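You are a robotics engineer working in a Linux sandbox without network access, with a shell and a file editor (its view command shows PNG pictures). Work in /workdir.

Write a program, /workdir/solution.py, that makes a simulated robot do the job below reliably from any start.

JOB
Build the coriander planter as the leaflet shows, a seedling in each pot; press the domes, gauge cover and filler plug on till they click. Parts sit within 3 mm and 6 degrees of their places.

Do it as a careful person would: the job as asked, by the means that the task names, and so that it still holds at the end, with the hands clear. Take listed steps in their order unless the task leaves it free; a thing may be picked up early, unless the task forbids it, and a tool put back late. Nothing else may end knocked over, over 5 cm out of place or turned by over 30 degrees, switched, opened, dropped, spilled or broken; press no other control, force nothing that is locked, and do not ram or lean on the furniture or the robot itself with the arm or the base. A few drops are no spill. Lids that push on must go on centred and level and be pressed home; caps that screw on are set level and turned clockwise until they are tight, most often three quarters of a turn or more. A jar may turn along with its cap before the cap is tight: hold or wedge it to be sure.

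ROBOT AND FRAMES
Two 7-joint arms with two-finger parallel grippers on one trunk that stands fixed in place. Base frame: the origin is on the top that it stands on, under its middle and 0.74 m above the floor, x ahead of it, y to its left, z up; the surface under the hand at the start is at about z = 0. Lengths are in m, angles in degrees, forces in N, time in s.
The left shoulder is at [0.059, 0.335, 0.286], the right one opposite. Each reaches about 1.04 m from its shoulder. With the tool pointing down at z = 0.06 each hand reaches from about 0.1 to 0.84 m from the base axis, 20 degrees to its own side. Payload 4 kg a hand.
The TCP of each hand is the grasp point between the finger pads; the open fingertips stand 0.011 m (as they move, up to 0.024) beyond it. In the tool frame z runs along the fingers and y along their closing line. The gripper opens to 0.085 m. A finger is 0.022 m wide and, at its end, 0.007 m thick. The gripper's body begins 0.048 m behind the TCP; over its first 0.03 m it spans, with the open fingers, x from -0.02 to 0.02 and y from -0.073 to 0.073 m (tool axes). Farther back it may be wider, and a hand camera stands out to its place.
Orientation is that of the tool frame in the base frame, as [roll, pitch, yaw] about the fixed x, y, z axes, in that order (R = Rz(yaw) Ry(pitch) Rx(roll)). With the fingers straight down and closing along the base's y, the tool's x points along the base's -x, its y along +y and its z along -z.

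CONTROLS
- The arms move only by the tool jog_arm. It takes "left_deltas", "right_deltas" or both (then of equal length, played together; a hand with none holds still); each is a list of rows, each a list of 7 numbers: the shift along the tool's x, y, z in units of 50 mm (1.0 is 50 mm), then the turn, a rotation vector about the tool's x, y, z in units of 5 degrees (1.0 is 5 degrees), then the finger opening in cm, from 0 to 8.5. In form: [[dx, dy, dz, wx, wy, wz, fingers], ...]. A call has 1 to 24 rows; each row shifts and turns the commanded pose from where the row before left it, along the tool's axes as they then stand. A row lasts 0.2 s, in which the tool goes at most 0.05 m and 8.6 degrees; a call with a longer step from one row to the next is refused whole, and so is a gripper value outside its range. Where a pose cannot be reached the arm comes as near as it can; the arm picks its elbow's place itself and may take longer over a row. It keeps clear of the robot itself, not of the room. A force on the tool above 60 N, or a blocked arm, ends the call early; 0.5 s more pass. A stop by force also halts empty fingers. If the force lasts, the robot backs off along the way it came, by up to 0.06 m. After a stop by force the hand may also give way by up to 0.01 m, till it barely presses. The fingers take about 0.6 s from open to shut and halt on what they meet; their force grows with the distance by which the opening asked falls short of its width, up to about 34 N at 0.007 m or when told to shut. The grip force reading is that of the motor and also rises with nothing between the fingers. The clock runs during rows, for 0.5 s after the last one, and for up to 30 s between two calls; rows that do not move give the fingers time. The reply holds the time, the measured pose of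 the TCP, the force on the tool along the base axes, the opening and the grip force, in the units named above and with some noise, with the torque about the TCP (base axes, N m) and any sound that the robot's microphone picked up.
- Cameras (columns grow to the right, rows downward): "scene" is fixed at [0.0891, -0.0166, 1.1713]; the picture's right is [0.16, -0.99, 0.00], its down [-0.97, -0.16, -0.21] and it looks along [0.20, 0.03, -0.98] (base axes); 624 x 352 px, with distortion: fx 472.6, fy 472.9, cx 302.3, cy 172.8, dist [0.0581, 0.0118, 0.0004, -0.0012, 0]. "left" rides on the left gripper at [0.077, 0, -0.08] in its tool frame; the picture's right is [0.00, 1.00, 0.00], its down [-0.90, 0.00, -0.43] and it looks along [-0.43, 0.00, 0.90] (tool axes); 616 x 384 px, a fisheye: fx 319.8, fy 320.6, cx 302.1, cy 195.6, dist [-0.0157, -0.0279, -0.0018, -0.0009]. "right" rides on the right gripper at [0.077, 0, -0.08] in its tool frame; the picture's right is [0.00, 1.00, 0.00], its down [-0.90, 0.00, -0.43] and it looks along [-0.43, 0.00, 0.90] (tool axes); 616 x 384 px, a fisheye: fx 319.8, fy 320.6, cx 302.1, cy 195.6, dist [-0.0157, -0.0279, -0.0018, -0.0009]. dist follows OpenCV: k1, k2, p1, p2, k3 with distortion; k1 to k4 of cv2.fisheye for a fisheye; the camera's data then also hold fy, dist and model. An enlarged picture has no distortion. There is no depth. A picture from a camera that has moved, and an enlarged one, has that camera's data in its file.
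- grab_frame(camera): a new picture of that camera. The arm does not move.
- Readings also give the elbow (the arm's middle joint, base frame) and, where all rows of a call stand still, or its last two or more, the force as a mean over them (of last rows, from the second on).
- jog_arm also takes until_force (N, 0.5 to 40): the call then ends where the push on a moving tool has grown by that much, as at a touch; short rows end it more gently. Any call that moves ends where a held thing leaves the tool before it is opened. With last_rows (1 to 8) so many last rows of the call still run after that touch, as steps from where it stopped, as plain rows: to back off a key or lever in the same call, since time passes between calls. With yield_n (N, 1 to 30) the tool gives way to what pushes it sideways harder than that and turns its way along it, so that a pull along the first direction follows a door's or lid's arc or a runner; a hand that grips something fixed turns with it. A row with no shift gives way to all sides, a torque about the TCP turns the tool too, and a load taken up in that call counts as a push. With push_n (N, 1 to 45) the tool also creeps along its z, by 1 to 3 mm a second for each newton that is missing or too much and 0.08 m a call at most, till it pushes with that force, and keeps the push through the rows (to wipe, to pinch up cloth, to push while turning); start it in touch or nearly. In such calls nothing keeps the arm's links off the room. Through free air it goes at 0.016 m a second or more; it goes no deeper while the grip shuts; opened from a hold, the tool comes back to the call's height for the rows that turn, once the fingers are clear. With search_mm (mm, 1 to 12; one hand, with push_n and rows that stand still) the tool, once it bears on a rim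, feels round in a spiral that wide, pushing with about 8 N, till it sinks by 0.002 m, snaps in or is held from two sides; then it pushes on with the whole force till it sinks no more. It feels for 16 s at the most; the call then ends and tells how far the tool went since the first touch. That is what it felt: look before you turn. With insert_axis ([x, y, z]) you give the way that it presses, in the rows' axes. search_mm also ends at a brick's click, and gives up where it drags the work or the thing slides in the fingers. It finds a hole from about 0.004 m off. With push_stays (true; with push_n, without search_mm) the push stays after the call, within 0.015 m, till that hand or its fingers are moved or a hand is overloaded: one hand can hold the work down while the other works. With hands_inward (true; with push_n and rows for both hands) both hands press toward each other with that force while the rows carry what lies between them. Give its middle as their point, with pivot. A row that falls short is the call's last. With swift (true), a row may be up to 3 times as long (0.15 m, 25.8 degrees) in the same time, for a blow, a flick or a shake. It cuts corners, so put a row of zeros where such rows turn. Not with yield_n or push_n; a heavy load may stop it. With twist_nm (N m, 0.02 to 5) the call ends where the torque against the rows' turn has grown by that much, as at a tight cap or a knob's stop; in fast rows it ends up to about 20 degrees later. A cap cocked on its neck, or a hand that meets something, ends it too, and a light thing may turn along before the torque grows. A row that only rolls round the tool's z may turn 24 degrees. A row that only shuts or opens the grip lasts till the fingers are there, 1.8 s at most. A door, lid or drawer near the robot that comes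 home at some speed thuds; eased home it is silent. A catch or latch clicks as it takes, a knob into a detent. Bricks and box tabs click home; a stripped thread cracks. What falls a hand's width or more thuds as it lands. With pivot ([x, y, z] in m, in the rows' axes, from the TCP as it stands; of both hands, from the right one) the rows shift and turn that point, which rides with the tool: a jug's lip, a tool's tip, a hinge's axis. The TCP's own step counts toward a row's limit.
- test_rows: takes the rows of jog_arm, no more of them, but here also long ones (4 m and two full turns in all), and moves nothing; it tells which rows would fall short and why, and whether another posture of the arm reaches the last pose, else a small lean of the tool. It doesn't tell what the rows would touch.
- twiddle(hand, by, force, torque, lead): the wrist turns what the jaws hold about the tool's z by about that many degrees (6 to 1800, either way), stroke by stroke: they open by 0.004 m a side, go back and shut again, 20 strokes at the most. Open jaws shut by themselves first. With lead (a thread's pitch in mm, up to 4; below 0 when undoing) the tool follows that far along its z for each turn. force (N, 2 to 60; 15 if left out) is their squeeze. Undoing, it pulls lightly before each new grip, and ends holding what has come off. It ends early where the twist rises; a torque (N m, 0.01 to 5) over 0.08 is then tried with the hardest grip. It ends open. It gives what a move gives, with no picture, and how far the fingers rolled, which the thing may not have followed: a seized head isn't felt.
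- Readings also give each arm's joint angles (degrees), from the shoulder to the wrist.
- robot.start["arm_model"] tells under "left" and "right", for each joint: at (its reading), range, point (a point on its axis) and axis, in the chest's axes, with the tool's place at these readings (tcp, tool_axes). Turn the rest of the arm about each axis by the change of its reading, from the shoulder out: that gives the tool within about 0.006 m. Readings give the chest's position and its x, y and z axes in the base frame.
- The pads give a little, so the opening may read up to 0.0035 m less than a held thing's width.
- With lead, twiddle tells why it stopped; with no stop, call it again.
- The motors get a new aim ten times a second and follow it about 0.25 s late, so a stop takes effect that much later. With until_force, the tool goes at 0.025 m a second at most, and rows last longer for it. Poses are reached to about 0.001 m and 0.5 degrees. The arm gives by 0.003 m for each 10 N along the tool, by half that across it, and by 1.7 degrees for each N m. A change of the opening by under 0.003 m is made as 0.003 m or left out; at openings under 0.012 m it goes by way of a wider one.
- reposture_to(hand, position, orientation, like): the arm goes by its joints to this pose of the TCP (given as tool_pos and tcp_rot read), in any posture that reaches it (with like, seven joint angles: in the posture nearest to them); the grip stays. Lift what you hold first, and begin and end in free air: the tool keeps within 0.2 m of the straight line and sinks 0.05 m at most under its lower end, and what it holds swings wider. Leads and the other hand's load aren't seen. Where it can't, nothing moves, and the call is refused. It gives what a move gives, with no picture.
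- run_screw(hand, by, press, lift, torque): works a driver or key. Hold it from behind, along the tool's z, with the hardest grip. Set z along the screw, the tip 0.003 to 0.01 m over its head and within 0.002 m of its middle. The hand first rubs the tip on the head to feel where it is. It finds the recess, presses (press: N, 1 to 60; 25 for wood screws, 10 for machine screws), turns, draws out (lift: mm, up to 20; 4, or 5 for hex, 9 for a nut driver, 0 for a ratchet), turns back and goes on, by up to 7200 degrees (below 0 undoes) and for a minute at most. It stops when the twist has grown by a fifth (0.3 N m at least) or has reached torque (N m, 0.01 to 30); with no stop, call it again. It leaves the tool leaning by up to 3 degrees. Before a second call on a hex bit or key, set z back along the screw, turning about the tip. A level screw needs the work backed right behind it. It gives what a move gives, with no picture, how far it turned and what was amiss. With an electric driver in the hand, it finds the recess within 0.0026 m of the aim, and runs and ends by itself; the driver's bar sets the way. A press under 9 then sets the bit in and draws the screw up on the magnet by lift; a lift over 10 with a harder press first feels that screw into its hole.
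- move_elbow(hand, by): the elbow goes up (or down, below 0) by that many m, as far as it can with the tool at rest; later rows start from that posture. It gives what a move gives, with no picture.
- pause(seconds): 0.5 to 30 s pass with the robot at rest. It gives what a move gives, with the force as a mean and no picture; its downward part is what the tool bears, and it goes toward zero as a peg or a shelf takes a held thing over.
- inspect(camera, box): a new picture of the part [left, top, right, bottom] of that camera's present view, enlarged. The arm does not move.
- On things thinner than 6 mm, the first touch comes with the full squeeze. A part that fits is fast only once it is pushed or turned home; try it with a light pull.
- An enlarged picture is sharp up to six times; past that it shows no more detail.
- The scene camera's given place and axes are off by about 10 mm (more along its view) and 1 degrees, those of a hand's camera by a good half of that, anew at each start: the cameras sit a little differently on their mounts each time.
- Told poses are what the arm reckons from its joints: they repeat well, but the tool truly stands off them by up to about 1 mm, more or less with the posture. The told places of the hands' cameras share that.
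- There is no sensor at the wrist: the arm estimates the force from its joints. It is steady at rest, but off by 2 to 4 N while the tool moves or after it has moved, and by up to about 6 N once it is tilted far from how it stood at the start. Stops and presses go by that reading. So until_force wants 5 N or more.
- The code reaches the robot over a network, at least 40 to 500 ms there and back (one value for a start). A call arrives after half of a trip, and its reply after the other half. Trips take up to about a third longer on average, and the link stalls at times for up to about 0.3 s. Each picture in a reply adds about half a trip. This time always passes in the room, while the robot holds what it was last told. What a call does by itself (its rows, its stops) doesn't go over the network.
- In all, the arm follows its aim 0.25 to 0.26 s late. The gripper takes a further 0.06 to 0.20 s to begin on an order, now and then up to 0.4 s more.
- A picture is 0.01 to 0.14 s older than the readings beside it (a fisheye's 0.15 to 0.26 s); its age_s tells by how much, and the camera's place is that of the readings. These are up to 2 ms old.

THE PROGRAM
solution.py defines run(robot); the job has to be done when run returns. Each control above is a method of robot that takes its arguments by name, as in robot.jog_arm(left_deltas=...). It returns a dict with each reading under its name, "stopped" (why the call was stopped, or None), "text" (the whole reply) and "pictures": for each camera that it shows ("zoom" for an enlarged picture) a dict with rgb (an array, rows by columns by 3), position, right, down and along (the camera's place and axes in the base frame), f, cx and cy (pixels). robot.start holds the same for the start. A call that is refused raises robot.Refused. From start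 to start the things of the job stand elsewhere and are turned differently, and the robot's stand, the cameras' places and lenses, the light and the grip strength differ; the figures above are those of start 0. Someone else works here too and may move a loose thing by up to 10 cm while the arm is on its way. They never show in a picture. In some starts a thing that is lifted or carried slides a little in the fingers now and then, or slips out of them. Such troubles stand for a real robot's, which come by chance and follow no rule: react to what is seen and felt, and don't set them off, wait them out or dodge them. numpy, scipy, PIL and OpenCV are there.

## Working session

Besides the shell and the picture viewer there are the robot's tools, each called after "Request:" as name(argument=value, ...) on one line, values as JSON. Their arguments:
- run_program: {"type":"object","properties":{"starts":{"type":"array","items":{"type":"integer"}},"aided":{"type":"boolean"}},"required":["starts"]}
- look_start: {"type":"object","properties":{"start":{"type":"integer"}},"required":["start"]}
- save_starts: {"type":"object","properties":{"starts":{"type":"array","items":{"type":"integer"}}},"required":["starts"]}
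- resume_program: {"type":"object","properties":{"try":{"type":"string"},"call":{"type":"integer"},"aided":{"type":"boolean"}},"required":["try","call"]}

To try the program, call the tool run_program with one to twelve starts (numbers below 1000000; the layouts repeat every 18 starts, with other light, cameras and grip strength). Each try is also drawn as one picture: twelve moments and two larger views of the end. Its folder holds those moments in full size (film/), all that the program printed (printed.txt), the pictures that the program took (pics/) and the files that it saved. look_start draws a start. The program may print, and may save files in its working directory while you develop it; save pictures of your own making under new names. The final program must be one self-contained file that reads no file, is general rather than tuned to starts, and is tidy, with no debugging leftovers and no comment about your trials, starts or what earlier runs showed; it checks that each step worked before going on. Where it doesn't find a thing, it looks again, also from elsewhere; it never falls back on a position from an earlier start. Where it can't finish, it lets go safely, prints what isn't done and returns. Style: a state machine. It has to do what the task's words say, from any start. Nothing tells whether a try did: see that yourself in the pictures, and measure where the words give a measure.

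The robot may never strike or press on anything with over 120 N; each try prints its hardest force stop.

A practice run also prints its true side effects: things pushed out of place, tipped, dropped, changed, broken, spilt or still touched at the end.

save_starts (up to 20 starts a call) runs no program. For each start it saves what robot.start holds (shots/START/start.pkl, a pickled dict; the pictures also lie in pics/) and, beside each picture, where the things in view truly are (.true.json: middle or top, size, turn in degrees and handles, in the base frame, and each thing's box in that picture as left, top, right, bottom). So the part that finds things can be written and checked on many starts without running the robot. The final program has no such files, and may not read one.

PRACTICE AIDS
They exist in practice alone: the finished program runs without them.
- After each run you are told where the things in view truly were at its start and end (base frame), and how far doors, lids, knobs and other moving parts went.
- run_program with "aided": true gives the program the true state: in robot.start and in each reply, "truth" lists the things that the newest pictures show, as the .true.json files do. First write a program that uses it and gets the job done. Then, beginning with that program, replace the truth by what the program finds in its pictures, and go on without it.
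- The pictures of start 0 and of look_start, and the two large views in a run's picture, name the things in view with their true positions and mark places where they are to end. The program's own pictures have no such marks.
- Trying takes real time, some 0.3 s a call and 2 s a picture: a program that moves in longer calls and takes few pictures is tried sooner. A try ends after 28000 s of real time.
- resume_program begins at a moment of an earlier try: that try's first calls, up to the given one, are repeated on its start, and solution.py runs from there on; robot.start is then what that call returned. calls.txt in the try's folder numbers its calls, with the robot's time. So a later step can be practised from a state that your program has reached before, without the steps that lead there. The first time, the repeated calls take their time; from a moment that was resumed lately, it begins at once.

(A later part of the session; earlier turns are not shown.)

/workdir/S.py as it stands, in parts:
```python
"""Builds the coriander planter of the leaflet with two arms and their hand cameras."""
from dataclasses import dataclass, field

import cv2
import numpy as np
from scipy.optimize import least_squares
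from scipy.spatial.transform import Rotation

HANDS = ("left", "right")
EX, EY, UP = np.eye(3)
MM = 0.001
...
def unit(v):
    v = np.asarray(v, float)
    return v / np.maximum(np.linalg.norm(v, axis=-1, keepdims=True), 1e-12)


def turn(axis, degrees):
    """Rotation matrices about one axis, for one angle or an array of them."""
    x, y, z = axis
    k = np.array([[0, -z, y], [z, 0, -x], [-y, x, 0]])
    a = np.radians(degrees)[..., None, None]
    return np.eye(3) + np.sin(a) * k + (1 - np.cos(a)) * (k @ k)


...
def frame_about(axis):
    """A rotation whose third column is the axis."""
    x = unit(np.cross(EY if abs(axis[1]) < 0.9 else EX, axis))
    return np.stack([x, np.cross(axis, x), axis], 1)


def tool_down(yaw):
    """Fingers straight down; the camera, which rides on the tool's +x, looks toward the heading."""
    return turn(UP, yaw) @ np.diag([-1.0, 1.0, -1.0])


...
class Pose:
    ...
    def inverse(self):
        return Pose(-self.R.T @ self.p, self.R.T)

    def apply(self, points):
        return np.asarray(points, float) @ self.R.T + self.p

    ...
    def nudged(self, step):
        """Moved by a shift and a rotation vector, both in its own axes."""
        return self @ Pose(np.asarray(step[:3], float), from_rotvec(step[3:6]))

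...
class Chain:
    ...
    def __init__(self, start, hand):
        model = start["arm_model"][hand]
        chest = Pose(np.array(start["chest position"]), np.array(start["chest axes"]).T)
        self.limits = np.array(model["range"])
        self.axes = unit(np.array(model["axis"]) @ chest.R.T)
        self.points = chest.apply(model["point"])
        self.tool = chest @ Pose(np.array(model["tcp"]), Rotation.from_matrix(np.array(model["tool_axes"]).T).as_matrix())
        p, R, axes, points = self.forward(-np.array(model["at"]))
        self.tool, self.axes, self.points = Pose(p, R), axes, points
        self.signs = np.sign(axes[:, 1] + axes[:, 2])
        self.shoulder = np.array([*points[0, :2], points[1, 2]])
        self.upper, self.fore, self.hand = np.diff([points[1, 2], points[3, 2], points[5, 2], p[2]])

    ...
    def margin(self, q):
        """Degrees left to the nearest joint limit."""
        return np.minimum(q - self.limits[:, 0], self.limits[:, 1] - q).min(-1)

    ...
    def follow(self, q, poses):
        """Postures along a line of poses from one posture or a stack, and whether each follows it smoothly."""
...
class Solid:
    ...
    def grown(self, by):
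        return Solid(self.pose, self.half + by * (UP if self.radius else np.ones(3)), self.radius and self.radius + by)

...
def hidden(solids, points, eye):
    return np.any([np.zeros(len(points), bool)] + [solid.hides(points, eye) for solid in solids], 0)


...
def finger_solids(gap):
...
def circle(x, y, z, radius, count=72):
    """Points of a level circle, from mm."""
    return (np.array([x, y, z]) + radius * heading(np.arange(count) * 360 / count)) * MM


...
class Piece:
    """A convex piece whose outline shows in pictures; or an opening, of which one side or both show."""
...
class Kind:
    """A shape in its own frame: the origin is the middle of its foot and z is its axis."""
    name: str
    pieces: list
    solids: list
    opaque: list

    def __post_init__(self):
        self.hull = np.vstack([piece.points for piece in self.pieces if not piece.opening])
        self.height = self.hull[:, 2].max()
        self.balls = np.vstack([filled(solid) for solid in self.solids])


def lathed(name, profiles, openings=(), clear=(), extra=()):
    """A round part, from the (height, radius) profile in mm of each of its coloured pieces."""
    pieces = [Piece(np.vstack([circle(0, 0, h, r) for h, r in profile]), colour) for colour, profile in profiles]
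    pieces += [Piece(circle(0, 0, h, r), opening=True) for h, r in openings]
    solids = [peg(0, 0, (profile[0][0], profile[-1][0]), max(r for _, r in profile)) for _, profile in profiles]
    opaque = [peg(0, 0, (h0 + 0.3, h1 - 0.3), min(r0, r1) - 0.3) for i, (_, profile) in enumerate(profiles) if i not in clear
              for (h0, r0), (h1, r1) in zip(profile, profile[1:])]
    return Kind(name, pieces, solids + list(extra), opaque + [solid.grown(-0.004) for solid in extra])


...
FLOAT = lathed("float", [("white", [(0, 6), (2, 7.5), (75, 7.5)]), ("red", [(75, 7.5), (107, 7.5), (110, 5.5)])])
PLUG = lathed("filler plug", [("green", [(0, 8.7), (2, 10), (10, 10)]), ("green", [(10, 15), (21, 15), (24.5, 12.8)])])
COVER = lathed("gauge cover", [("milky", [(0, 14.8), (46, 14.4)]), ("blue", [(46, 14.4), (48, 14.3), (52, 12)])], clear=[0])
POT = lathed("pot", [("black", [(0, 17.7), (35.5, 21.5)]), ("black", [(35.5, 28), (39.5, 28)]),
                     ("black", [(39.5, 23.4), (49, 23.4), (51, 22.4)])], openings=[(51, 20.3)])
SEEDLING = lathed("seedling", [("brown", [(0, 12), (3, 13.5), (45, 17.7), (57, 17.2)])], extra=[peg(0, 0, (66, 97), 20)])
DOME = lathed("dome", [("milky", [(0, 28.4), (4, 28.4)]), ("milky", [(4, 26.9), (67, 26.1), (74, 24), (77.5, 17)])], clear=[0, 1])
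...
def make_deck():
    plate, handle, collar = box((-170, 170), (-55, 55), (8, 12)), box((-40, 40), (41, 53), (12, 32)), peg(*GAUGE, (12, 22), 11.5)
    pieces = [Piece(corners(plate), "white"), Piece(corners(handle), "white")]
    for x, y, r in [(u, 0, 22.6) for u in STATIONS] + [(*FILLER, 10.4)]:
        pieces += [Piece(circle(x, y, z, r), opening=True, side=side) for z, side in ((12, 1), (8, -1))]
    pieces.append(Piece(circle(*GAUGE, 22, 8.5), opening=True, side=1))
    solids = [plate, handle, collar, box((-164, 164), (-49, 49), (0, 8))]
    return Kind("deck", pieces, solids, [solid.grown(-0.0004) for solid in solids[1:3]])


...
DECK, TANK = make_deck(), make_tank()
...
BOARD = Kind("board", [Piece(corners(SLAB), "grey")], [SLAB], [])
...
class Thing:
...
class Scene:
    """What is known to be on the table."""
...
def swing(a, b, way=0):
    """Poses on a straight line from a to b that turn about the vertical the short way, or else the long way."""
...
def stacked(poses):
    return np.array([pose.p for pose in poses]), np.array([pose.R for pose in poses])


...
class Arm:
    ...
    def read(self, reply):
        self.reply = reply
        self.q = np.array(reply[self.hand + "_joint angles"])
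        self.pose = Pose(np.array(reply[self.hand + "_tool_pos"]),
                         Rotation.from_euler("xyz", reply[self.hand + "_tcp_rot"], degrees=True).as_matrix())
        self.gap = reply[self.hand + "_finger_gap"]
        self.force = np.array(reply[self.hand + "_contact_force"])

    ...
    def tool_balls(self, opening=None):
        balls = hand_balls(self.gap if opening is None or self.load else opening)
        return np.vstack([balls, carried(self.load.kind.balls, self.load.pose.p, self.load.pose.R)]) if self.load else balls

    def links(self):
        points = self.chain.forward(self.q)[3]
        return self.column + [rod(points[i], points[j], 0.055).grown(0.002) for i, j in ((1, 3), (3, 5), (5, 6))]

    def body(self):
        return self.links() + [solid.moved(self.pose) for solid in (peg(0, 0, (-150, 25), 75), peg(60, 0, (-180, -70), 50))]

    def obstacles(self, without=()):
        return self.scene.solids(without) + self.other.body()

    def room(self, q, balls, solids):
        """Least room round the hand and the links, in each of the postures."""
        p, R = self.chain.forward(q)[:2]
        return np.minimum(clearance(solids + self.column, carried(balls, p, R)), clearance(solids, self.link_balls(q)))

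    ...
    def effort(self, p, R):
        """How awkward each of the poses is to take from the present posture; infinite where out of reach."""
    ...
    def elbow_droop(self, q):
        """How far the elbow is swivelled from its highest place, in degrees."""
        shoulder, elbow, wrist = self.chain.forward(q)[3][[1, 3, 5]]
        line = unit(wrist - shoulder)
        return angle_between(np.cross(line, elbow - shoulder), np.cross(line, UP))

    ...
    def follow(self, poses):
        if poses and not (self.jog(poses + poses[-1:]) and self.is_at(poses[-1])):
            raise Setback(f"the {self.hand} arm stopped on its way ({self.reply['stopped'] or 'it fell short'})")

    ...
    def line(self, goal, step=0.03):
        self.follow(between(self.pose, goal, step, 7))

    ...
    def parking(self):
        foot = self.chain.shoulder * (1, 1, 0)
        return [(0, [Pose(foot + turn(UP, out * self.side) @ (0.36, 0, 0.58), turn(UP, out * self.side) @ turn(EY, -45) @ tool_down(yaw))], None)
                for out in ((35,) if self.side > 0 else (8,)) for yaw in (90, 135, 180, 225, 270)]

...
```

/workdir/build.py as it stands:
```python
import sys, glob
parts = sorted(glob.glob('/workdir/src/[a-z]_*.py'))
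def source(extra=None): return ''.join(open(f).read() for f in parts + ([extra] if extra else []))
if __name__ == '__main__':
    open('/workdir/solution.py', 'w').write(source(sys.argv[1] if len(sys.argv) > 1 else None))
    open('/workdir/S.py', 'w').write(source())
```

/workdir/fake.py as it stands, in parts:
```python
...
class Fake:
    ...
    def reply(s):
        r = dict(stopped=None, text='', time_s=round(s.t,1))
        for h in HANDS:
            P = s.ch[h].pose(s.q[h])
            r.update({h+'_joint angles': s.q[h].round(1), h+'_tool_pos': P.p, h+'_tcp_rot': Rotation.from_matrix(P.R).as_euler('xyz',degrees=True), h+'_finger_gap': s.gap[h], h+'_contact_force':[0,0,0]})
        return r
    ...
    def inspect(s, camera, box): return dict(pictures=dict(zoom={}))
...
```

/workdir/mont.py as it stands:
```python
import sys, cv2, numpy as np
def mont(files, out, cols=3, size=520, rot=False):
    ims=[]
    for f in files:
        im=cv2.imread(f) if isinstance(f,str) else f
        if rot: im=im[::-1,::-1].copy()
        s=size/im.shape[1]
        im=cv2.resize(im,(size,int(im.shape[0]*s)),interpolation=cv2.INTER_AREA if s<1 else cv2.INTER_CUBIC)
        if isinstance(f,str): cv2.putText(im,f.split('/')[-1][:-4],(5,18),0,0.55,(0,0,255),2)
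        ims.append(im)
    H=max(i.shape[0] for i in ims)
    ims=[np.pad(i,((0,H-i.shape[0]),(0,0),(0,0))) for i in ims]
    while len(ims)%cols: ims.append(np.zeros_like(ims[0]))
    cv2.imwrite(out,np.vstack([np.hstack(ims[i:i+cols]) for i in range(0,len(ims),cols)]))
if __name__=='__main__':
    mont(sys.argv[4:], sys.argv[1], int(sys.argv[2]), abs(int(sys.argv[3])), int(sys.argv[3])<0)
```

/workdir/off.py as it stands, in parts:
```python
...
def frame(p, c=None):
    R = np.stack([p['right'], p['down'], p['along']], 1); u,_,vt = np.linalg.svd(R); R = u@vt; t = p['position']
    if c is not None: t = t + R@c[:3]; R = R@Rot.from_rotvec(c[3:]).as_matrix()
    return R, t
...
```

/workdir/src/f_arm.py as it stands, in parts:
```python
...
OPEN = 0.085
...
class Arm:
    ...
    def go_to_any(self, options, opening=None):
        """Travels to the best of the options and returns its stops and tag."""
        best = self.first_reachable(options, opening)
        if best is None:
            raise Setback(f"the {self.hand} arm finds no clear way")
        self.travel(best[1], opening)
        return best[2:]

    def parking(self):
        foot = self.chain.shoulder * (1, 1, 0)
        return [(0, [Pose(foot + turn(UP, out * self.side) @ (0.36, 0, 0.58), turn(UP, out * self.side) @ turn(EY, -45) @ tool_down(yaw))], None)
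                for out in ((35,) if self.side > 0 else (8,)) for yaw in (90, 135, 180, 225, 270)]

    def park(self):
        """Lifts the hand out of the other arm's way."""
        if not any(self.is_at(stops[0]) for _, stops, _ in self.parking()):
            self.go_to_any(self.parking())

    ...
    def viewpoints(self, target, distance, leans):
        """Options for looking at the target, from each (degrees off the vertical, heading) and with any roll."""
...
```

View /workdir/tmp/m.png

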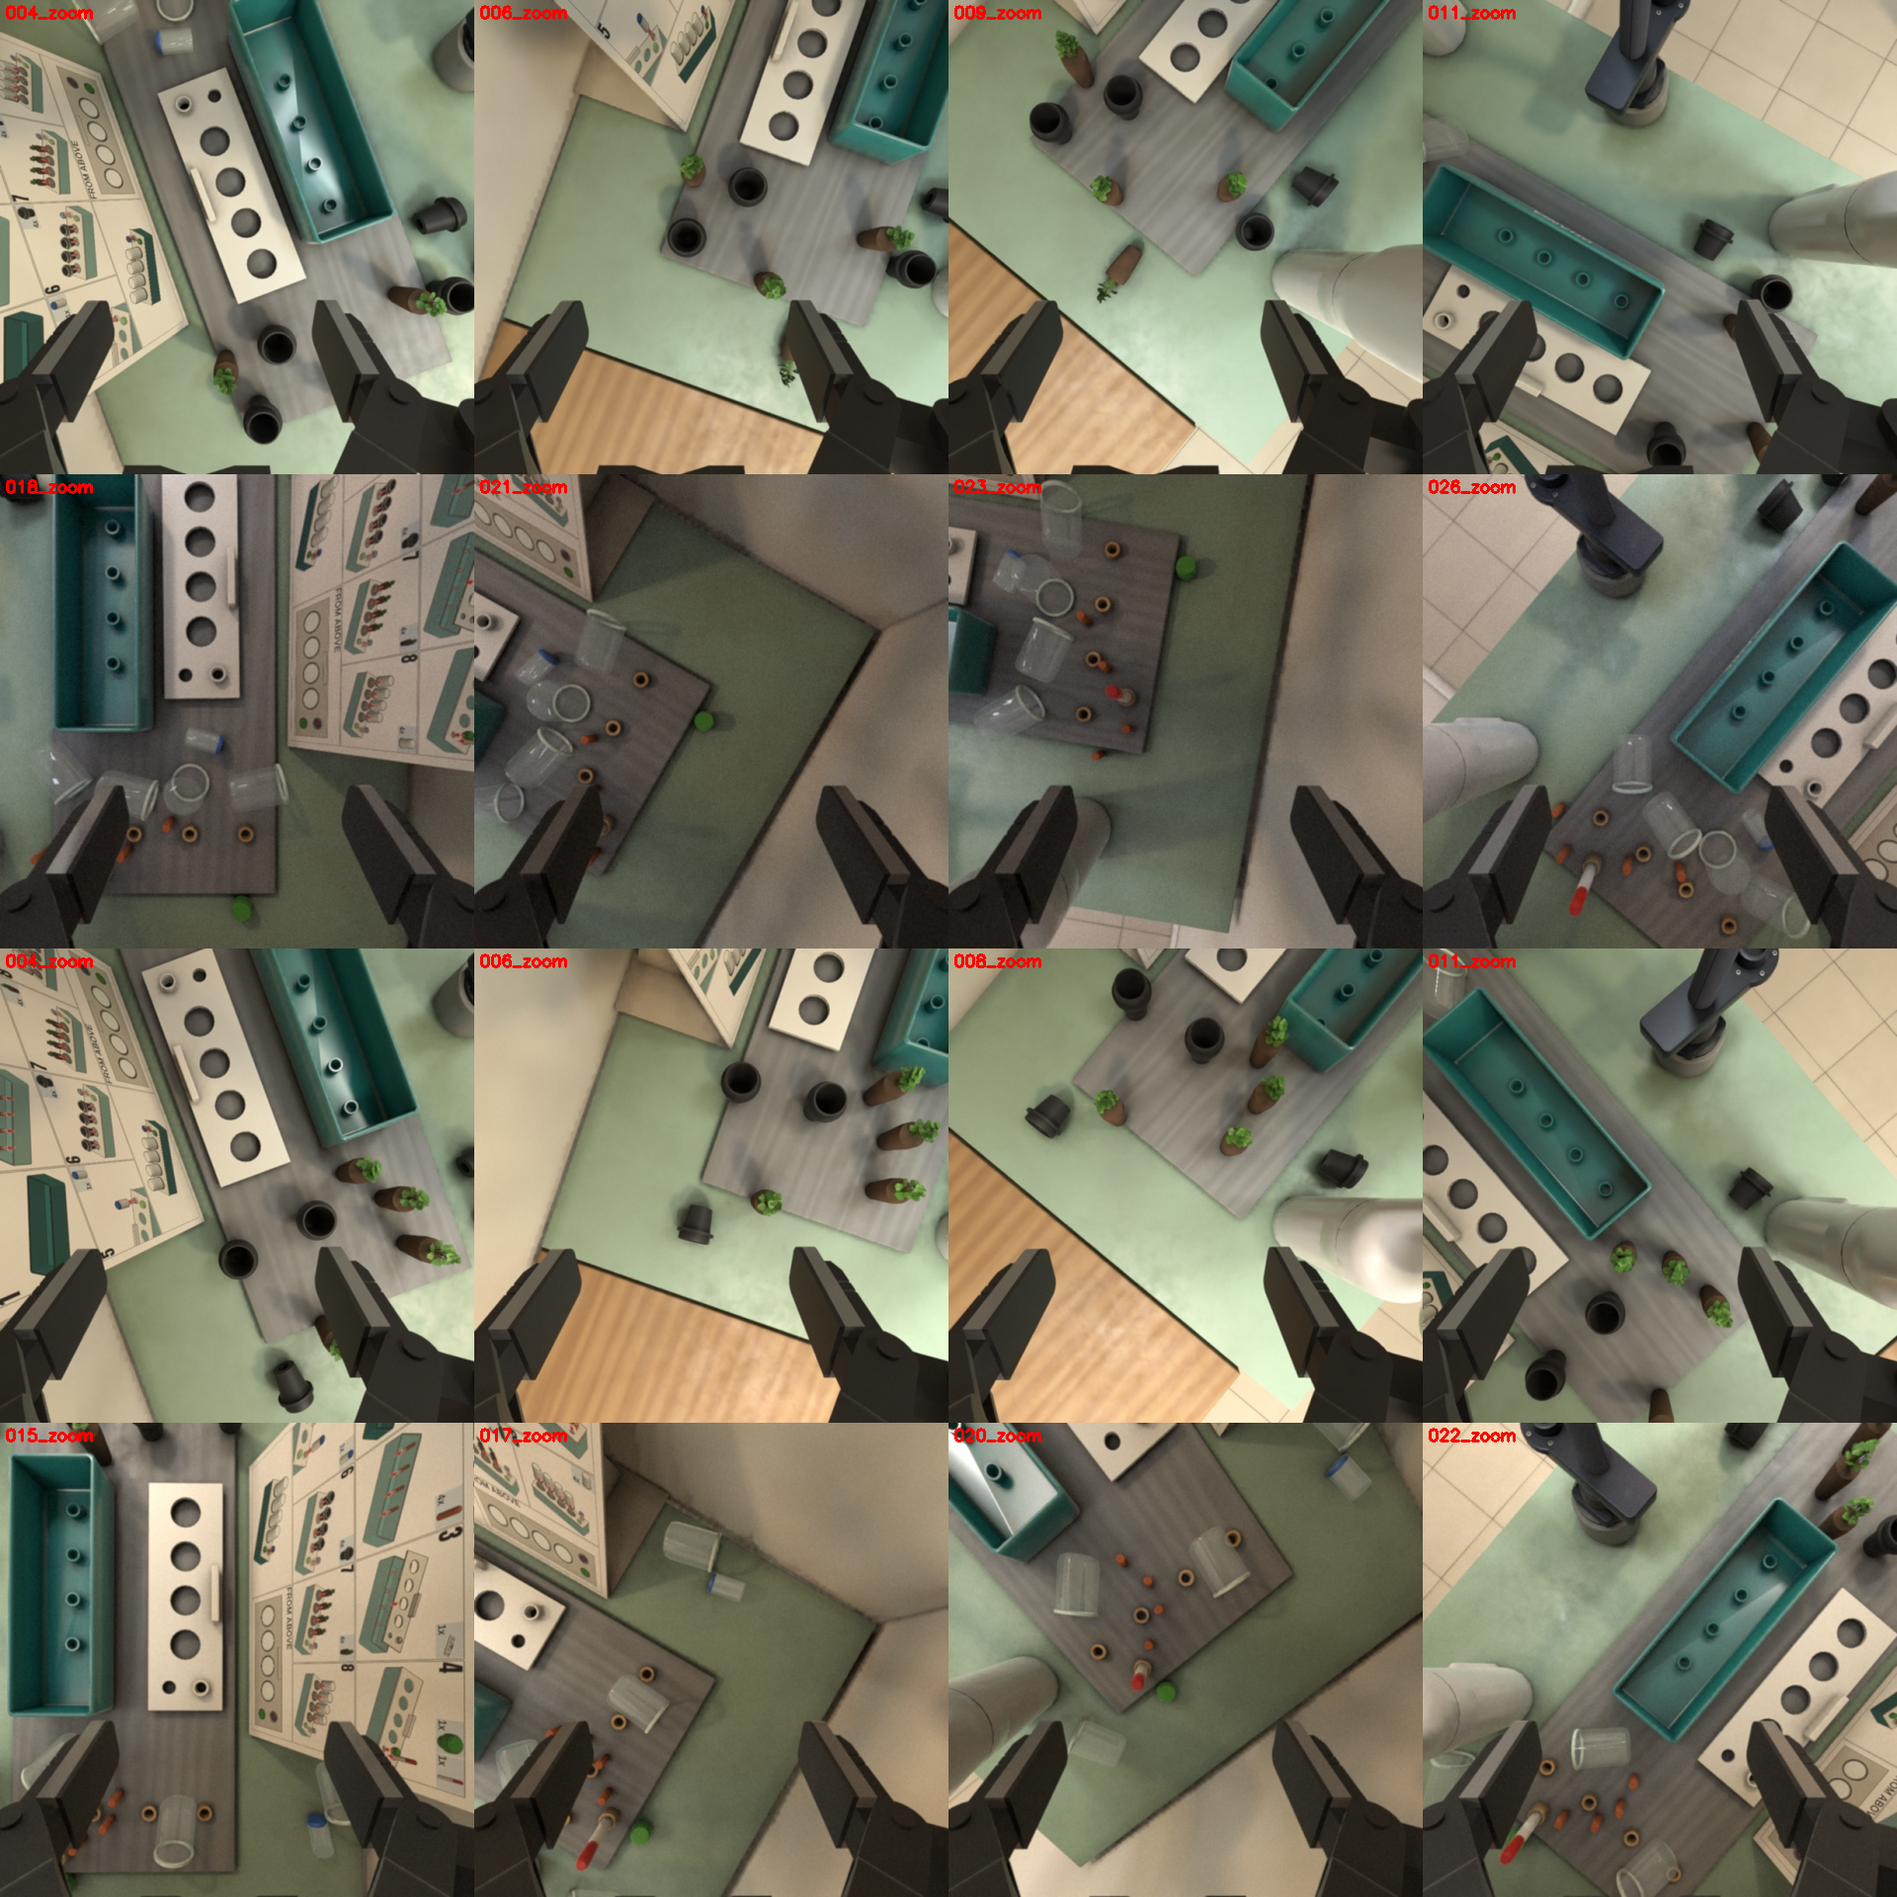

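```bash
cd /workdir && cat > src/e_vision.py <<'E'


# ---------------------------------------------------------------- seeing

# For each colour: weights of log red, green and blue, scaled so that a clear edge against the surroundings makes a step of 1.
CUES = {"orange": (2.5, -2, -0.5), "red": (1.5, -1.5, 0), "green": (-1.2, 2.4, -1.2), "blue": (-2, 0, 2), "teal": (-2, 1, 1),
        "brown": (2.5, -3, -0.5), "black": (-0.7, -0.7, -0.7), "white": (0.8, 0.8, 0.8), "milky": (2, -1, 6), "grey": (5, -8, 3), "": (0, 0, 0)}


def camera_pose(picture):
    axes = np.stack([picture["right"], picture["down"], picture["along"]], 1)
    return Pose(np.array(picture["position"], float), Rotation.from_matrix(axes).as_matrix())


def sample(image, uv):
    return cv2.remap(image, np.ascontiguousarray(uv, np.float32), None, cv2.INTER_LINEAR)


class View:
    """An enlarged picture of a hand's camera, with the solids that stood in its way."""

    def __init__(self, picture, arm, blockers):
        self.arm, self.blockers = arm, blockers
        self.told, self.f = camera_pose(picture), picture["f"]
        self.centre = np.array([picture["cx"], picture["cy"]], np.float32)
        self.image = cv2.GaussianBlur(picture["rgb"].astype(np.float32), (0, 0), 0.8) + 10
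        self.size = np.array(self.image.shape[1::-1])

    @property
    def camera(self):
        return self.told.nudged(self.arm.correction)

    def pixels(self, local):
        return local[..., :2] * (self.f / np.maximum(local[..., 2:], 0.01)) + self.centre

    def project(self, points):
        return self.pixels(self.camera.local(points))

    def frames(self, points, border=0):
        uv = self.project(points)
        return ((uv > border) & (uv < self.size - 1 - border)).all(-1)

    def normals(self, points, tangents):
        along = unit(self.project(points + tangents * MM) - self.project(points))
        return np.stack([along[:, 1], -along[:, 0]], 1)

    def free_ground(self, solids, height, step):
        """A coarse mask of where the picture shows the plane at that height."""
        camera = self.camera
        uv = np.stack(np.meshgrid(*[(np.arange(n // step) + 0.5) * step for n in self.size]), -1)
        rays = np.dstack([(uv - self.centre) / self.f, np.ones(uv.shape[:2])]) @ camera.R.T
        ground = camera.p + rays * ((height - camera.p[2]) / np.minimum(rays[..., 2:], -0.05))
        return ~hidden(self.blockers + solids, ground.reshape(-1, 3), camera.p).reshape(uv.shape[:2])

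    def slopes(self, colour, blur, free):
        """Where the colour's cue falls off, each edge as a vector no longer than 1; and where the view is free."""
        cue = cv2.GaussianBlur(np.log(self.image) @ np.float32(CUES[colour]), (0, 0), blur)
        slope = np.dstack(np.gradient(cue)[::-1]) * np.float32(-2.5 * blur)
        slope /= np.sqrt((slope ** 2).sum(-1, keepdims=True) + 0.3)
        free = cv2.resize(free.astype(np.float32), tuple(self.size))[..., None]
        return np.dstack([slope * free, free])


def outline(kind, eye, count):
    """About so many points of the outline that an eye sees, their tangents and their pieces' numbers, in the kind's frame."""
    view = frame_about(unit(UP * kind.height / 2 - eye))
    loops = []
    for piece in kind.pieces:
        seen = (piece.points - eye) @ view
        order = cv2.convexHull(np.float32(1000 * seen[:, :2] / np.maximum(seen[:, 2:], 0.01)), returnPoints=False)[:, 0]
        loops.append(piece.points[np.append(order, order[0])[::-1 if piece.opening else 1]])
    runs = [np.append(0, np.cumsum(np.linalg.norm(np.diff(loop, axis=0), axis=1))) for loop in loops]
    spacing = sum(run[-1] for run in runs) / count
    found = []
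    for i, (piece, loop, run) in enumerate(zip(kind.pieces, loops, runs)):
        n = int(max(run[-1] / spacing, count / 20, 4))
        at = (np.arange(n) + 0.5) * run[-1] / n
        j = np.searchsorted(run, at) - 1
        tangents = unit(loop[j + 1] - loop[j])
        points = loop[j] + tangents * (at - run[j])[:, None]
        keep = piece.side * (np.cross(tangents, UP) * (eye - points)).sum(1) >= 0
        found.append((points[keep], tangents[keep], np.full(keep.sum(), i)))
    points, tangents, pieces = map(np.concatenate, zip(*found))
    keep = ~hidden(kind.opaque, points, eye)
    return points[keep], tangents[keep], pieces[keep]


@dataclass
class Edges:
    """The edges that a view shows near a thing's outline."""
    view: View
    points: np.ndarray
    normals: np.ndarray
    found: np.ndarray
    offset: np.ndarray
    strength: np.ndarray
    colour: np.ndarray
    scale: float


def find_edges(view, thing, window, solids, count=120):
    """Looks across the thing's outline, this far to both sides, for the clearest edge."""
    eye = view.camera.p
    points, tangents, pieces = outline(thing.kind, thing.pose.local(eye), count)
    placed = thing.pose.apply(points)
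    scale = view.f / np.linalg.norm(thing.middle - eye)
    reach = max(window * scale, 3.0)
    keep = view.frames(placed, reach / 2 + 3) & ~hidden(view.blockers + solids, placed, eye)
    if keep.sum() < 8:
        return None
    uv, normals = view.project(placed[keep]), view.normals(placed[keep], tangents[keep] @ thing.pose.R.T)
    step = max(reach / 14, 0.5)
    across = np.arange(-int(reach / step) - 2, int(reach / step) + 3) * step
    lines = uv[:, None] + across[:, None] * normals[:, None]
    aside = normals[:, None, ::-1] * (1, -1) * np.clip(0.0007 * scale, 1.2, 2.5)
    values = np.mean([sample(view.image, np.clip(lines + k * aside, 0, view.size - 1)) for k in range(-2, 3)], 0)
    drop = (values[:, :-4] - values[:, 4:]) / values.mean(1, keepdims=True)
    cues = np.array([CUES[piece.colour] for piece in thing.kind.pieces])[pieces[keep]]
    signed = (drop * cues[:, None]).sum(-1)
    plain = np.linalg.norm(drop, axis=-1)
    across = across[2:-2]
    merit = plain * (1 + np.tanh(4 * signed) * 0.6) * np.exp(-0.5 * (across / reach) ** 2)
    rows, best = np.arange(len(uv)), np.clip(merit.argmax(1), 1, len(across) - 2)
    a, b, c = (plain[rows, best + k] for k in (-1, 0, 1))
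    offset = across[best] + step * np.clip(0.5 * (a - c) / np.minimum(a - 2 * b + c, -1e-6), -1, 1)
    colour = np.where(cues.any(1), signed[rows, best], np.nan)
    return Edges(view, points[keep], normals, uv + offset[:, None] * normals, offset, b, colour, scale)


@dataclass
class Guess:
    """A thing's pose, with how far it may be off: three shifts (mm) and three turns (degrees) along a frame's axes."""
    thing: Thing
    frame: Pose
    spread: tuple

    def moved(self, step):
        return self.frame.nudged(step) @ self.frame.inverse() @ self.thing.pose


def refine(guesses, views, windows, solids=(), calibrating=None):
    """Moves the guesses onto the edges in the views, through ever narrower windows (mm); may also correct an arm's camera."""
    spread = np.array([guess.spread for guess in guesses] + [(8, 8, 8, 1, 1, 1)] * bool(calibrating)) * np.repeat([MM, np.pi / 180], 3)
    free, x = np.flatnonzero(spread), np.zeros(spread.shape)
    if calibrating:
        x[-1] = calibrating.correction

    def misses(x):
        poses = [guess.moved(step) for guess, step in zip(guesses, x)]
        cameras = {view: view.told.nudged(x[-1]) for view in views} if calibrating else fixed
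        return np.concatenate([((e.view.pixels(cameras[e.view].local(poses[i].apply(e.points))) - e.found) * e.normals).sum(1) for i, e in seen])

    fixed = {view: view.camera for view in views}
    for window in windows:
        seen = [(i, find_edges(view, Thing(guess.thing.kind, guess.moved(x[i])), window * MM, list(solids)))
                for i, guess in enumerate(guesses) for view in views]
        seen = [(i, e) for i, e in seen if e]
        if not seen:
            break
        width = np.concatenate([np.full(len(e.offset), max(window * MM * e.scale / 5, 0.6)) for _, e in seen])
        trust = np.concatenate([np.minimum(e.strength / 0.08, 1) ** 2 for _, e in seen]) / width ** 2 / 8
        miss = misses(x)
        J = np.stack([misses(x + 1e-5 * (np.arange(x.size) == k).reshape(x.shape)) - miss for k in free], 1) / 1e-5
        prior, change = 1 / spread.flat[free] ** 2, np.zeros(len(free))
        for soft in (4, 2, 1, 1, 1):
            weight = trust / (1 + ((miss + J @ change) / (width * soft)) ** 2) ** 2
            change = -np.linalg.solve((J.T * weight) @ J + np.diag(prior), (J.T * weight) @ miss + prior * x.flat[free])
        x.flat[free] += change
        if calibrating:
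            calibrating.correction = x[-1].copy()
    return [Thing(guess.thing.kind, guess.moved(step)) for guess, step in zip(guesses, x)]


def support(thing, views, solids=(), coloured=True):
    """The share of the thing's outline that the views show, and how many views' worth of it lay open to them."""
    hits = []
    for e in filter(None, (find_edges(view, thing, 3 * MM, list(solids)) for view in views)):
        close = np.abs(e.offset) < max(0.7 * MM * e.scale, 1.2)
        hit = close * np.clip(e.strength / 0.03 - 0.5, 0, 1)
        hits.append(hit * np.where(np.isnan(e.colour) | (not coloured), 1, np.clip(0.25 + e.colour * 4, 0, 1)))
    hits = np.concatenate(hits + [np.zeros(10)])
    return hits.mean(), len(hits) / 100


def search(kind, views, area, bearings, ground, solids, step, count):
    """Likely poses of a kind within an area (two corners), best first; bearings are (rotation, height of its middle) pairs."""
    spots = np.stack(np.meshgrid(*[np.arange(a, b, step) for a, b in zip(*area)], [0.0], indexing="ij"), -1)[:, :, 0]
    spots[..., 2] = ground(spots)
    total, seen = np.zeros((2, len(bearings), *spots.shape[:2]), np.float32)
    colours, span = np.array([piece.colour for piece in kind.pieces]), 20
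    for view in views:
        camera, free = view.camera, view.free_ground(solids, 0.03, 8)
        blur = 0.55 * step * view.f / (camera.p[2] - 0.03)
        slopes = {colour: view.slopes(colour, blur, free) for colour in set(colours) - {""}}
        for i, j in np.ndindex(*-(-np.array(spots.shape[:2]) // span)):
            part = np.s_[i * span:(i + 1) * span, j * span:(j + 1) * span]
            tile = spots[part].reshape(-1, 3)
            if not view.frames(tile).any():
                continue
            middle, local = tile.mean(0), np.float32(camera.local(tile))
            for k, (R, height) in enumerate(bearings):
                pose = Pose(middle + UP * height - R[:, 2] * kind.height / 2, R)
                points, tangents, pieces = rough_outline(kind, pose, camera.p)
                normals = np.float32(view.normals(points, tangents))
                uv = view.pixels(local[:, None] + np.float32((points - middle) @ camera.R))
                for colour, image in slopes.items():
                    own = colours[pieces] == colour
                    if own.any():
                        values = sample(image, uv[:, own])
                        total[k][part] += np.einsum("gmc,mc->g", values[..., :2], normals[own]).reshape(spots[part].shape[:2])
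                        seen[k][part] += values[..., 2].sum(1).reshape(spots[part].shape[:2])
    score = total / (seen + 12)
    best = score.max(0)
    peaks = np.argwhere((best >= cv2.dilate(best, np.ones((7, 7)))) & (best > 0.25))
    found = []
    for i, j in sorted(peaks, key=lambda at: -best[tuple(at)])[:count]:
        R, height = bearings[score[:, i, j].argmax()]
        found.append((best[i, j], Thing(kind, Pose(spots[i, j] + UP * height - R[:, 2] * kind.height / 2, R))))
    return found


@lru_cache(maxsize=None)
def stock_outline(kind, slope, remove, round_about):
    eye = turn(UP, round_about) @ turn(EY, slope) @ UP * 1.3 ** remove + UP * kind.height / 2
    return outline(kind, eye, 48 if kind.round else 120)


def rough_outline(kind, pose, eye):
    """The outline in the base frame, taken from a stock of outlines for similar views."""
    x, y, z = pose.local(eye) - UP * kind.height / 2
    slope, about = np.degrees(np.arctan2(np.hypot(x, y), z)), np.degrees(np.arctan2(y, x))
    remove = round(np.log(np.sqrt(x * x + y * y + z * z)) / np.log(1.3))
    if kind.round:
        pose, about = Pose(pose.p, pose.R @ turn(UP, about)), 0
    points, tangents, pieces = stock_outline(kind, round(slope / 6) * 6, remove, round(about / 30) * 30)
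    return pose.apply(points), tangents @ pose.R.T, pieces
E
python3 - <<'E'
import re
p='/workdir/src/a_geom.py'; s=open(p).read()
s=s.replace("from dataclasses import dataclass, field\n","from dataclasses import dataclass, field\nfrom functools import lru_cache\n").replace("from scipy.optimize import least_squares\n","")
open(p,'w').write(s)
p='/workdir/src/d_kinds.py'; s=open(p).read()
s=s.replace("    opaque: list\n","    opaque: list\n    round: bool = False\n").replace("opaque + [solid.grown(-0.004) for solid in extra])","opaque + [solid.grown(-0.004) for solid in extra], True)")
s=s.replace("Piece(circle(x, y, z, r), opening=True, side=side)","Piece(circle(x, y, z, r), \"white\", True, side)")
open(p,'w').write(s)
E
cat > ov.py <<'E'
"""Offline helpers on saved surveys."""
import pickle, time, glob, json, cv2, numpy as np
from S import *
import fake
from mont import mont
def load(run):
    d = pickle.load(open(f'/workdir/runs/{run}/survey.pkl','rb'))
    scene = Scene(); robot = fake.Fake(d['start'])
    arms = {h: Arm(robot,h,scene) for h in HANDS}; arms['left'].other, arms['right'].other = arms['right'], arms['left']
    views = []
    for v in d['views']:
        for h in HANDS: arms[h].q = v['q'][h]; arms[h].pose = arms[h].chain.pose(v['q'][h])
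        a = arms[v['hand']]; a.pose = Pose(*v['pose'])
        views.append(View(v['picture'], a, [s.moved(a.pose).grown(0.002) for s in finger_solids(v['gap'])] + a.links()[:3] + a.other.body()))
        views[-1].rgb = v['picture']['rgb']
    return scene, arms, views, robot
COL = {'wick':(0,0,255),'float':(255,0,255),'filler plug':(0,255,255),'gauge cover':(255,255,0),'pot':(0,255,0),'seedling':(255,128,0),'dome':(0,128,255)}
def draw(view, things, solids=(), s=1, normals=False, gain=None, texts=None):
    im = view.rgb[:,:,::-1].astype(np.float32); im = np.clip(im*(gain or max(1,120/im.mean())),0,255).astype(np.uint8)
    im = cv2.resize(im,None,fx=s,fy=s,interpolation=cv2.INTER_CUBIC)
    for k,t in enumerate(things):
        eye = view.camera.p
        P,T,_ = outline(t.kind, t.pose.local(eye), 60 if t.kind.round and s==1 and view.f<600 else 200); P = t.pose.apply(P); keep = ~hidden(view.blockers+list(solids),P,eye)
        uv = (view.project(P[keep])+0.5)*s-0.5
        c = COL.get(t.kind.name,(0,0,255))
        if not len(uv): continue
        N = view.normals(P[keep], T[keep]@t.pose.R.T)
        for (u,v),n in zip(uv,N):
            if abs(u)<5000 and abs(v)<5000:
                cv2.circle(im,(int(u*8),int(v*8)),7,c,-1,cv2.LINE_AA,3)
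                if normals: cv2.line(im,(int(u),int(v)),(int(u+6*n[0]),int(v+6*n[1])),c,1)
        if texts and np.abs(uv.mean(0)).max()<5000: cv2.putText(im,texts[k],tuple(int(x) for x in uv.mean(0)),0,0.45,(255,255,255),1)
    return im
E
python3 build.py && cat > t1.py <<'E'
from ov import *
scene, arms, views, robot = load('008_start1')
out = []
for kind, z, yaws in ((TANK,0.012,range(0,360,5)),(DECK,0.012,range(0,360,5)),(BOARD,0,range(-10,11,2))):
    t=time.time()
    f = search(kind, views, ((0.15,-0.3),(0.6,0.3)), [(turn(UP,a),kind.height/2) for a in yaws], lambda s: z, [], 0.01, 3)
    print(kind.name, round(time.time()-t,1), [(round(float(s),2), t.pose.p.round(3).tolist(), round(np.degrees(np.arctan2(t.pose.R[1,0],t.pose.R[0,0])))) for s,t in f])
    if f: out.append(f[0][1])
mont([draw(v,out,normals=True) for v in views],'tmp/m.png',4,480)
E
python3 t1.py
```

```text
tank 5.4 [(0.62, [0.29, 0.01, 0.012], -90), (0.39, [0.29, 0.1, 0.012], 90), (0.34, [0.29, -0.12, 0.012], -90)]
deck 5.4 [(0.79, [0.42, 0.06, 0.012], -90), (0.58, [0.42, 0.12, 0.012], 90), (0.52, [0.42, 0.18, 0.012], 90)]
board 1.3 [(0.51, [0.36, 0.01, 0.0], 0), (0.37, [0.36, 0.1, 0.0], 0), (0.35, [0.36, -0.1, 0.0], 0)]
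```

View /workdir/tmp/m.png

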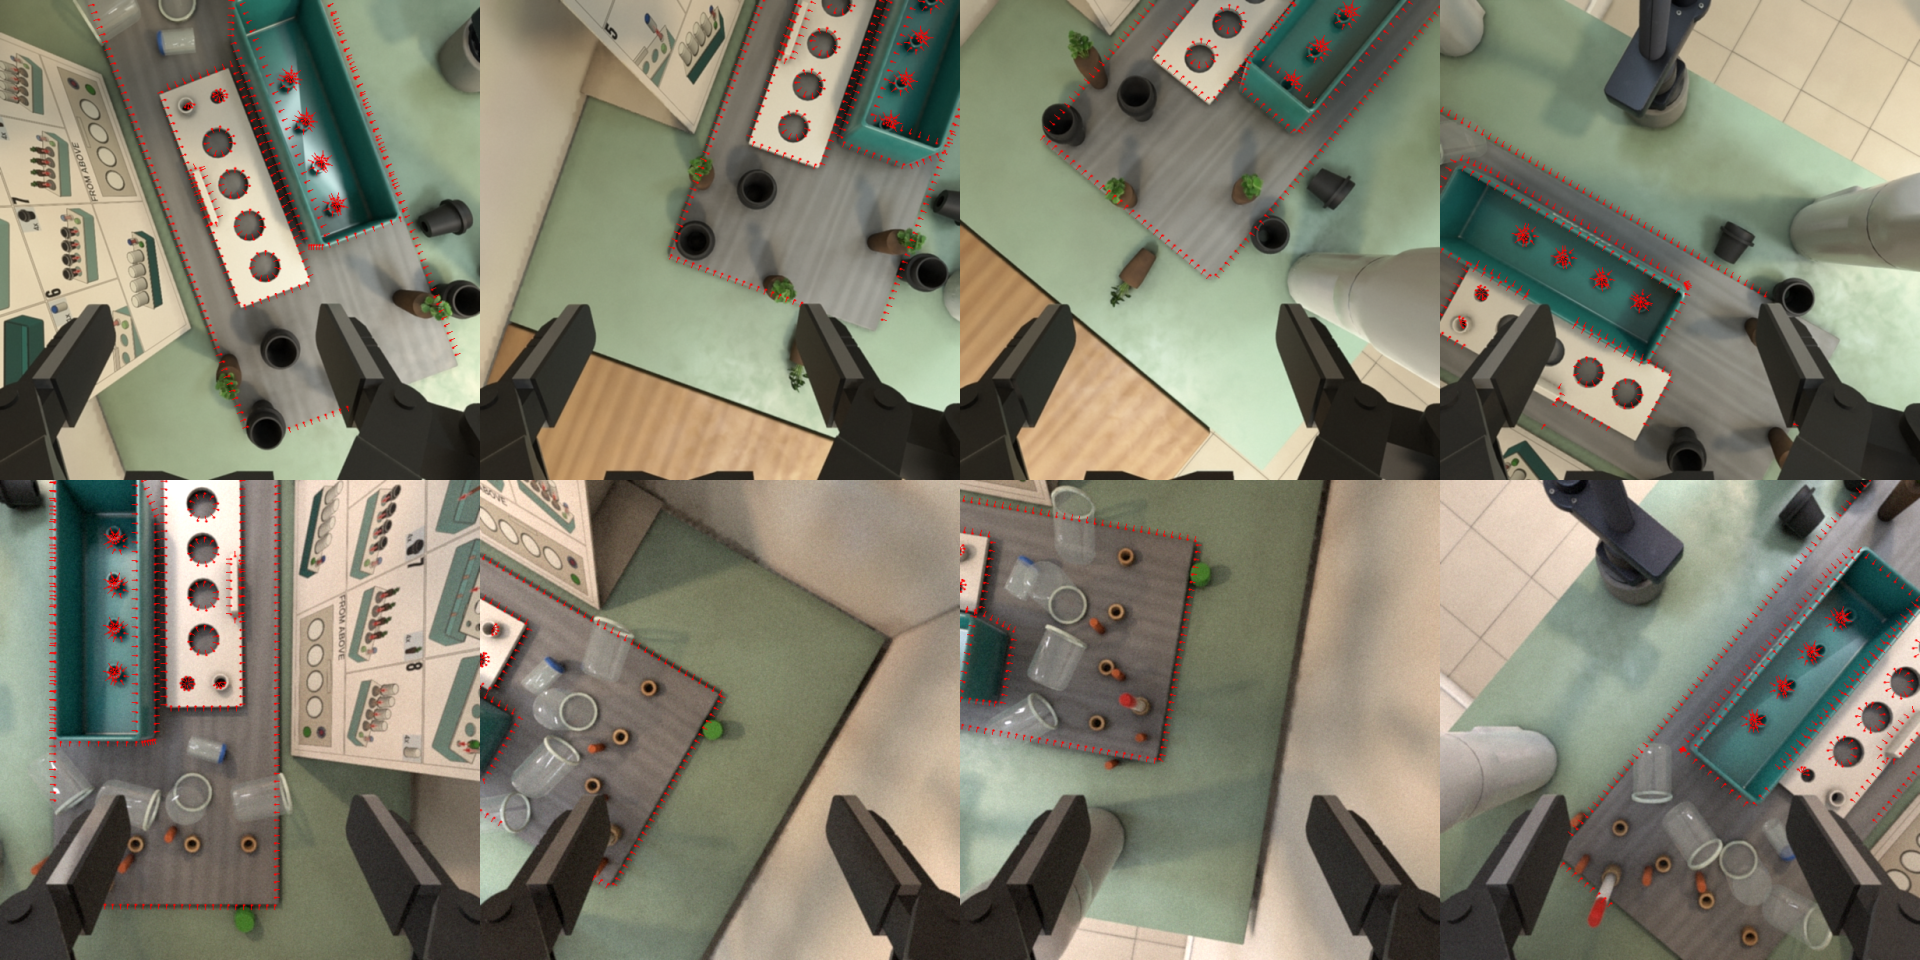

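```bash
cd /workdir && cat > t2.py <<'E'
from ov import *
for st in (5,1,2):
    robot = fake.Fake(st); scene=Scene()
    L,R = [Arm(robot,h,scene) for h in HANDS]; L.other,R.other=R,L
    for a in (R,):
        for c,stops,_ in a.parking():
            path,good = a.chain.follow(a.q, swing(a.pose,stops[0]))
            print(st, a.hand, a.q, path[-1].round(), good, a.chain.margin(path).min().round(), round(a.elbow_droop(path[-1])), a.room(path,a.tool_balls(),a.obstacles()).min().round(3), a.effort(*stacked(stops)).round(2))
E
python3 t2.py
```

```text
5 right [  41.5   31.8   66.9   94.   -30.2   74.6 -149.4] [  86.  -35.   27.   89.   56.   95. -139.] False 16.0 73 -0.039 [0.55]
5 right [  41.5   31.8   66.9   94.   -30.2   74.6 -149.4] [ 85. -35.  27.  89.  56.  94. -94.] True 23.0 72 -0.037 [0.69]
5 right [  41.5   31.8   66.9   94.   -30.2   74.6 -149.4] [ 75. -32.  26.  89.  50.  88. -44.] True 23.0 62 -0.015 [0.97]
5 right [  41.5   31.8   66.9   94.   -30.2   74.6 -149.4] [  68.   38.  159.   89.  -62.  107. -259.] True -84.0 87 0.05 [1.25]
5 right [  41.5   31.8   66.9   94.   -30.2   74.6 -149.4] [  81.   34.  158.   89.  -54.   97. -220.] False -45.0 73 0.05 [1.27]
1 right [  0.4  22.6 -39.7  87.3  14.7  75.4 138.3] [-11. -21.  -1.  88.  -2.  67. 272.] True -97.0 3 0.05 [1.31]
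1 right [  0.4  22.6 -39.7  87.3  14.7  75.4 138.3] [-14. -21.  -3.  88.  -4.  67. 319.] True -144.0 5 0.05 [1.18]
1 right [  0.4  22.6 -39.7  87.3  14.7  75.4 138.3] [-22. -21.  -6.  88.  -8.  68. 367.] False -192.0 9 0.05 [0.9]
1 right [  0.4  22.6 -39.7  87.3  14.7  75.4 138.3] [-52. -23. -18.  88. -25.  72.  68.] True 33.0 29 0.05 [0.65]
1 right [  0.4  22.6 -39.7  87.3  14.7  75.4 138.3] [-49. -23. -17.  88. -23.  72. 111.] True 37.0 26 0.05 [0.45]
2 right [-44.   16.9 -78.1  88.4  16.7  88.1 145.7] [ -79.   38. -150.   88.   65.  103.  216.] True -41.0 84 -0.055 [1.38]
2 right [-44.   16.9 -78.1  88.4  16.7  88.1 145.7] [ -65.   42. -153.   88.   74.  114.  256.] True -81.0 100 -0.061 [1.23]
2 right [-44.   16.9 -78.1  88.4  16.7  88.1 145.7] [ -52.   45. -157.   88.   82.  127.  297.] True -122.0 117 -0.046 [0.94]
2 right [-44.   16.9 -78.1  88.4  16.7  88.1 145.7] [-101.  -33.  -27.   88.  -55.   94.   93.] True 18.0 69 0.05 [0.66]
2 right [-44.   16.9 -78.1  88.4  16.7  88.1 145.7] [-149.   23. -159.   88.   21.   70.   74.] False 16.0 23 0.05 [0.54]
```

```bash
cd /workdir && python3 - <<'E'
p='/workdir/src/f_arm.py'; s=open(p).read()
a=s.index("    def parking(self):"); b=s.index("    def park(self):")
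s=s[:a]+'''    def parking(self):
        out = turn(UP, 25 if self.side > 0 else -10)
        spot = self.chain.shoulder * (1, 1, 0) + out @ (0.47, 0, 0.48)
        return [(0, [Pose(spot, out @ turn(EY, -15) @ tool_down(yaw))], None) for yaw in range(60, 301, 30)]

'''+s[b:]
open(p,'w').write(s)
E
cat > x_survey.py <<'E'

import pickle, time
def run(robot):
    scene = Scene()
    L, R = arms = [Arm(robot, h, scene) for h in HANDS]
    L.other, R.other = R, L
    out = []
    def shot(arm, options):
        try:
            arm.go_to_any(options, OPEN)
        except Setback as e:
            print('setback', e, arm.reply['text'][-200:]); return
        v = arm.robot.inspect(camera=arm.hand, box=[116,0,500,384])['pictures']['zoom']
        out.append(dict(picture=v, hand=arm.hand, q={a.hand: a.q for a in arms}, gap=arm.gap, pose=(arm.pose.p, arm.pose.R)))
    for arm, spots in ((L, [(0.46, 0.14), (0.48, 0.40), (0.25, 0.42), (0.20, 0.13)]), (R, [(0.46, -0.14), (0.48, -0.42), (0.25, -0.45), (0.20, -0.15)])):
        arm.other.park()
        for x, y in spots:
            shot(arm, arm.viewpoints(np.array([x, y, 0]), 0.44, [(0, 0)]) + [(c+1,s,t) for c,s,t in arm.viewpoints(np.array([x, y, 0]), 0.44, [(12, a) for a in range(0, 360, 60)])])
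        for (x, y, z), yaw in zip(((0.38, -0.04, 0.2), (0.36, -0.04, 0.28), (0.38, -0.04, 0.22)), (100, 180, 260)):
            shot(arm, [(0, [Pose(np.array([x, y, z]), tool_down(yaw - 40 * arm.side))], None)])
    for x, y in ((0.22, -0.3), (0.36, -0.25), (0.52, -0.3), (0.42, -0.45), (0.27, -0.48)):
        shot(arm, arm.viewpoints(np.array([x, y, 0]), 0.33, [(0, 0)] + [(12, a) for a in range(0, 360, 60)]))
    print(len(out), arm.reply['time_s'])
    pickle.dump(dict(start=robot.start, views=out), open('survey.pkl', 'wb'))
E
python3 build.py x_survey.py; cd tmp && python3 -c "
import sys; sys.path.insert(0,'..')
import fake, solution
for s in (1,2,5,7,9): solution.run(fake.Fake(s))
"
```

```text
  reposture left
  reposture right
  reposture right
19 74.8
  reposture right
setback the right arm finds no clear way 
18 63.7
setback the right arm finds no clear way 
18 51.4
  reposture left
  reposture right
setback the right arm finds no clear way 
18 62.8
  reposture left
  reposture right
setback the right arm finds no clear way 
18 68.1
```

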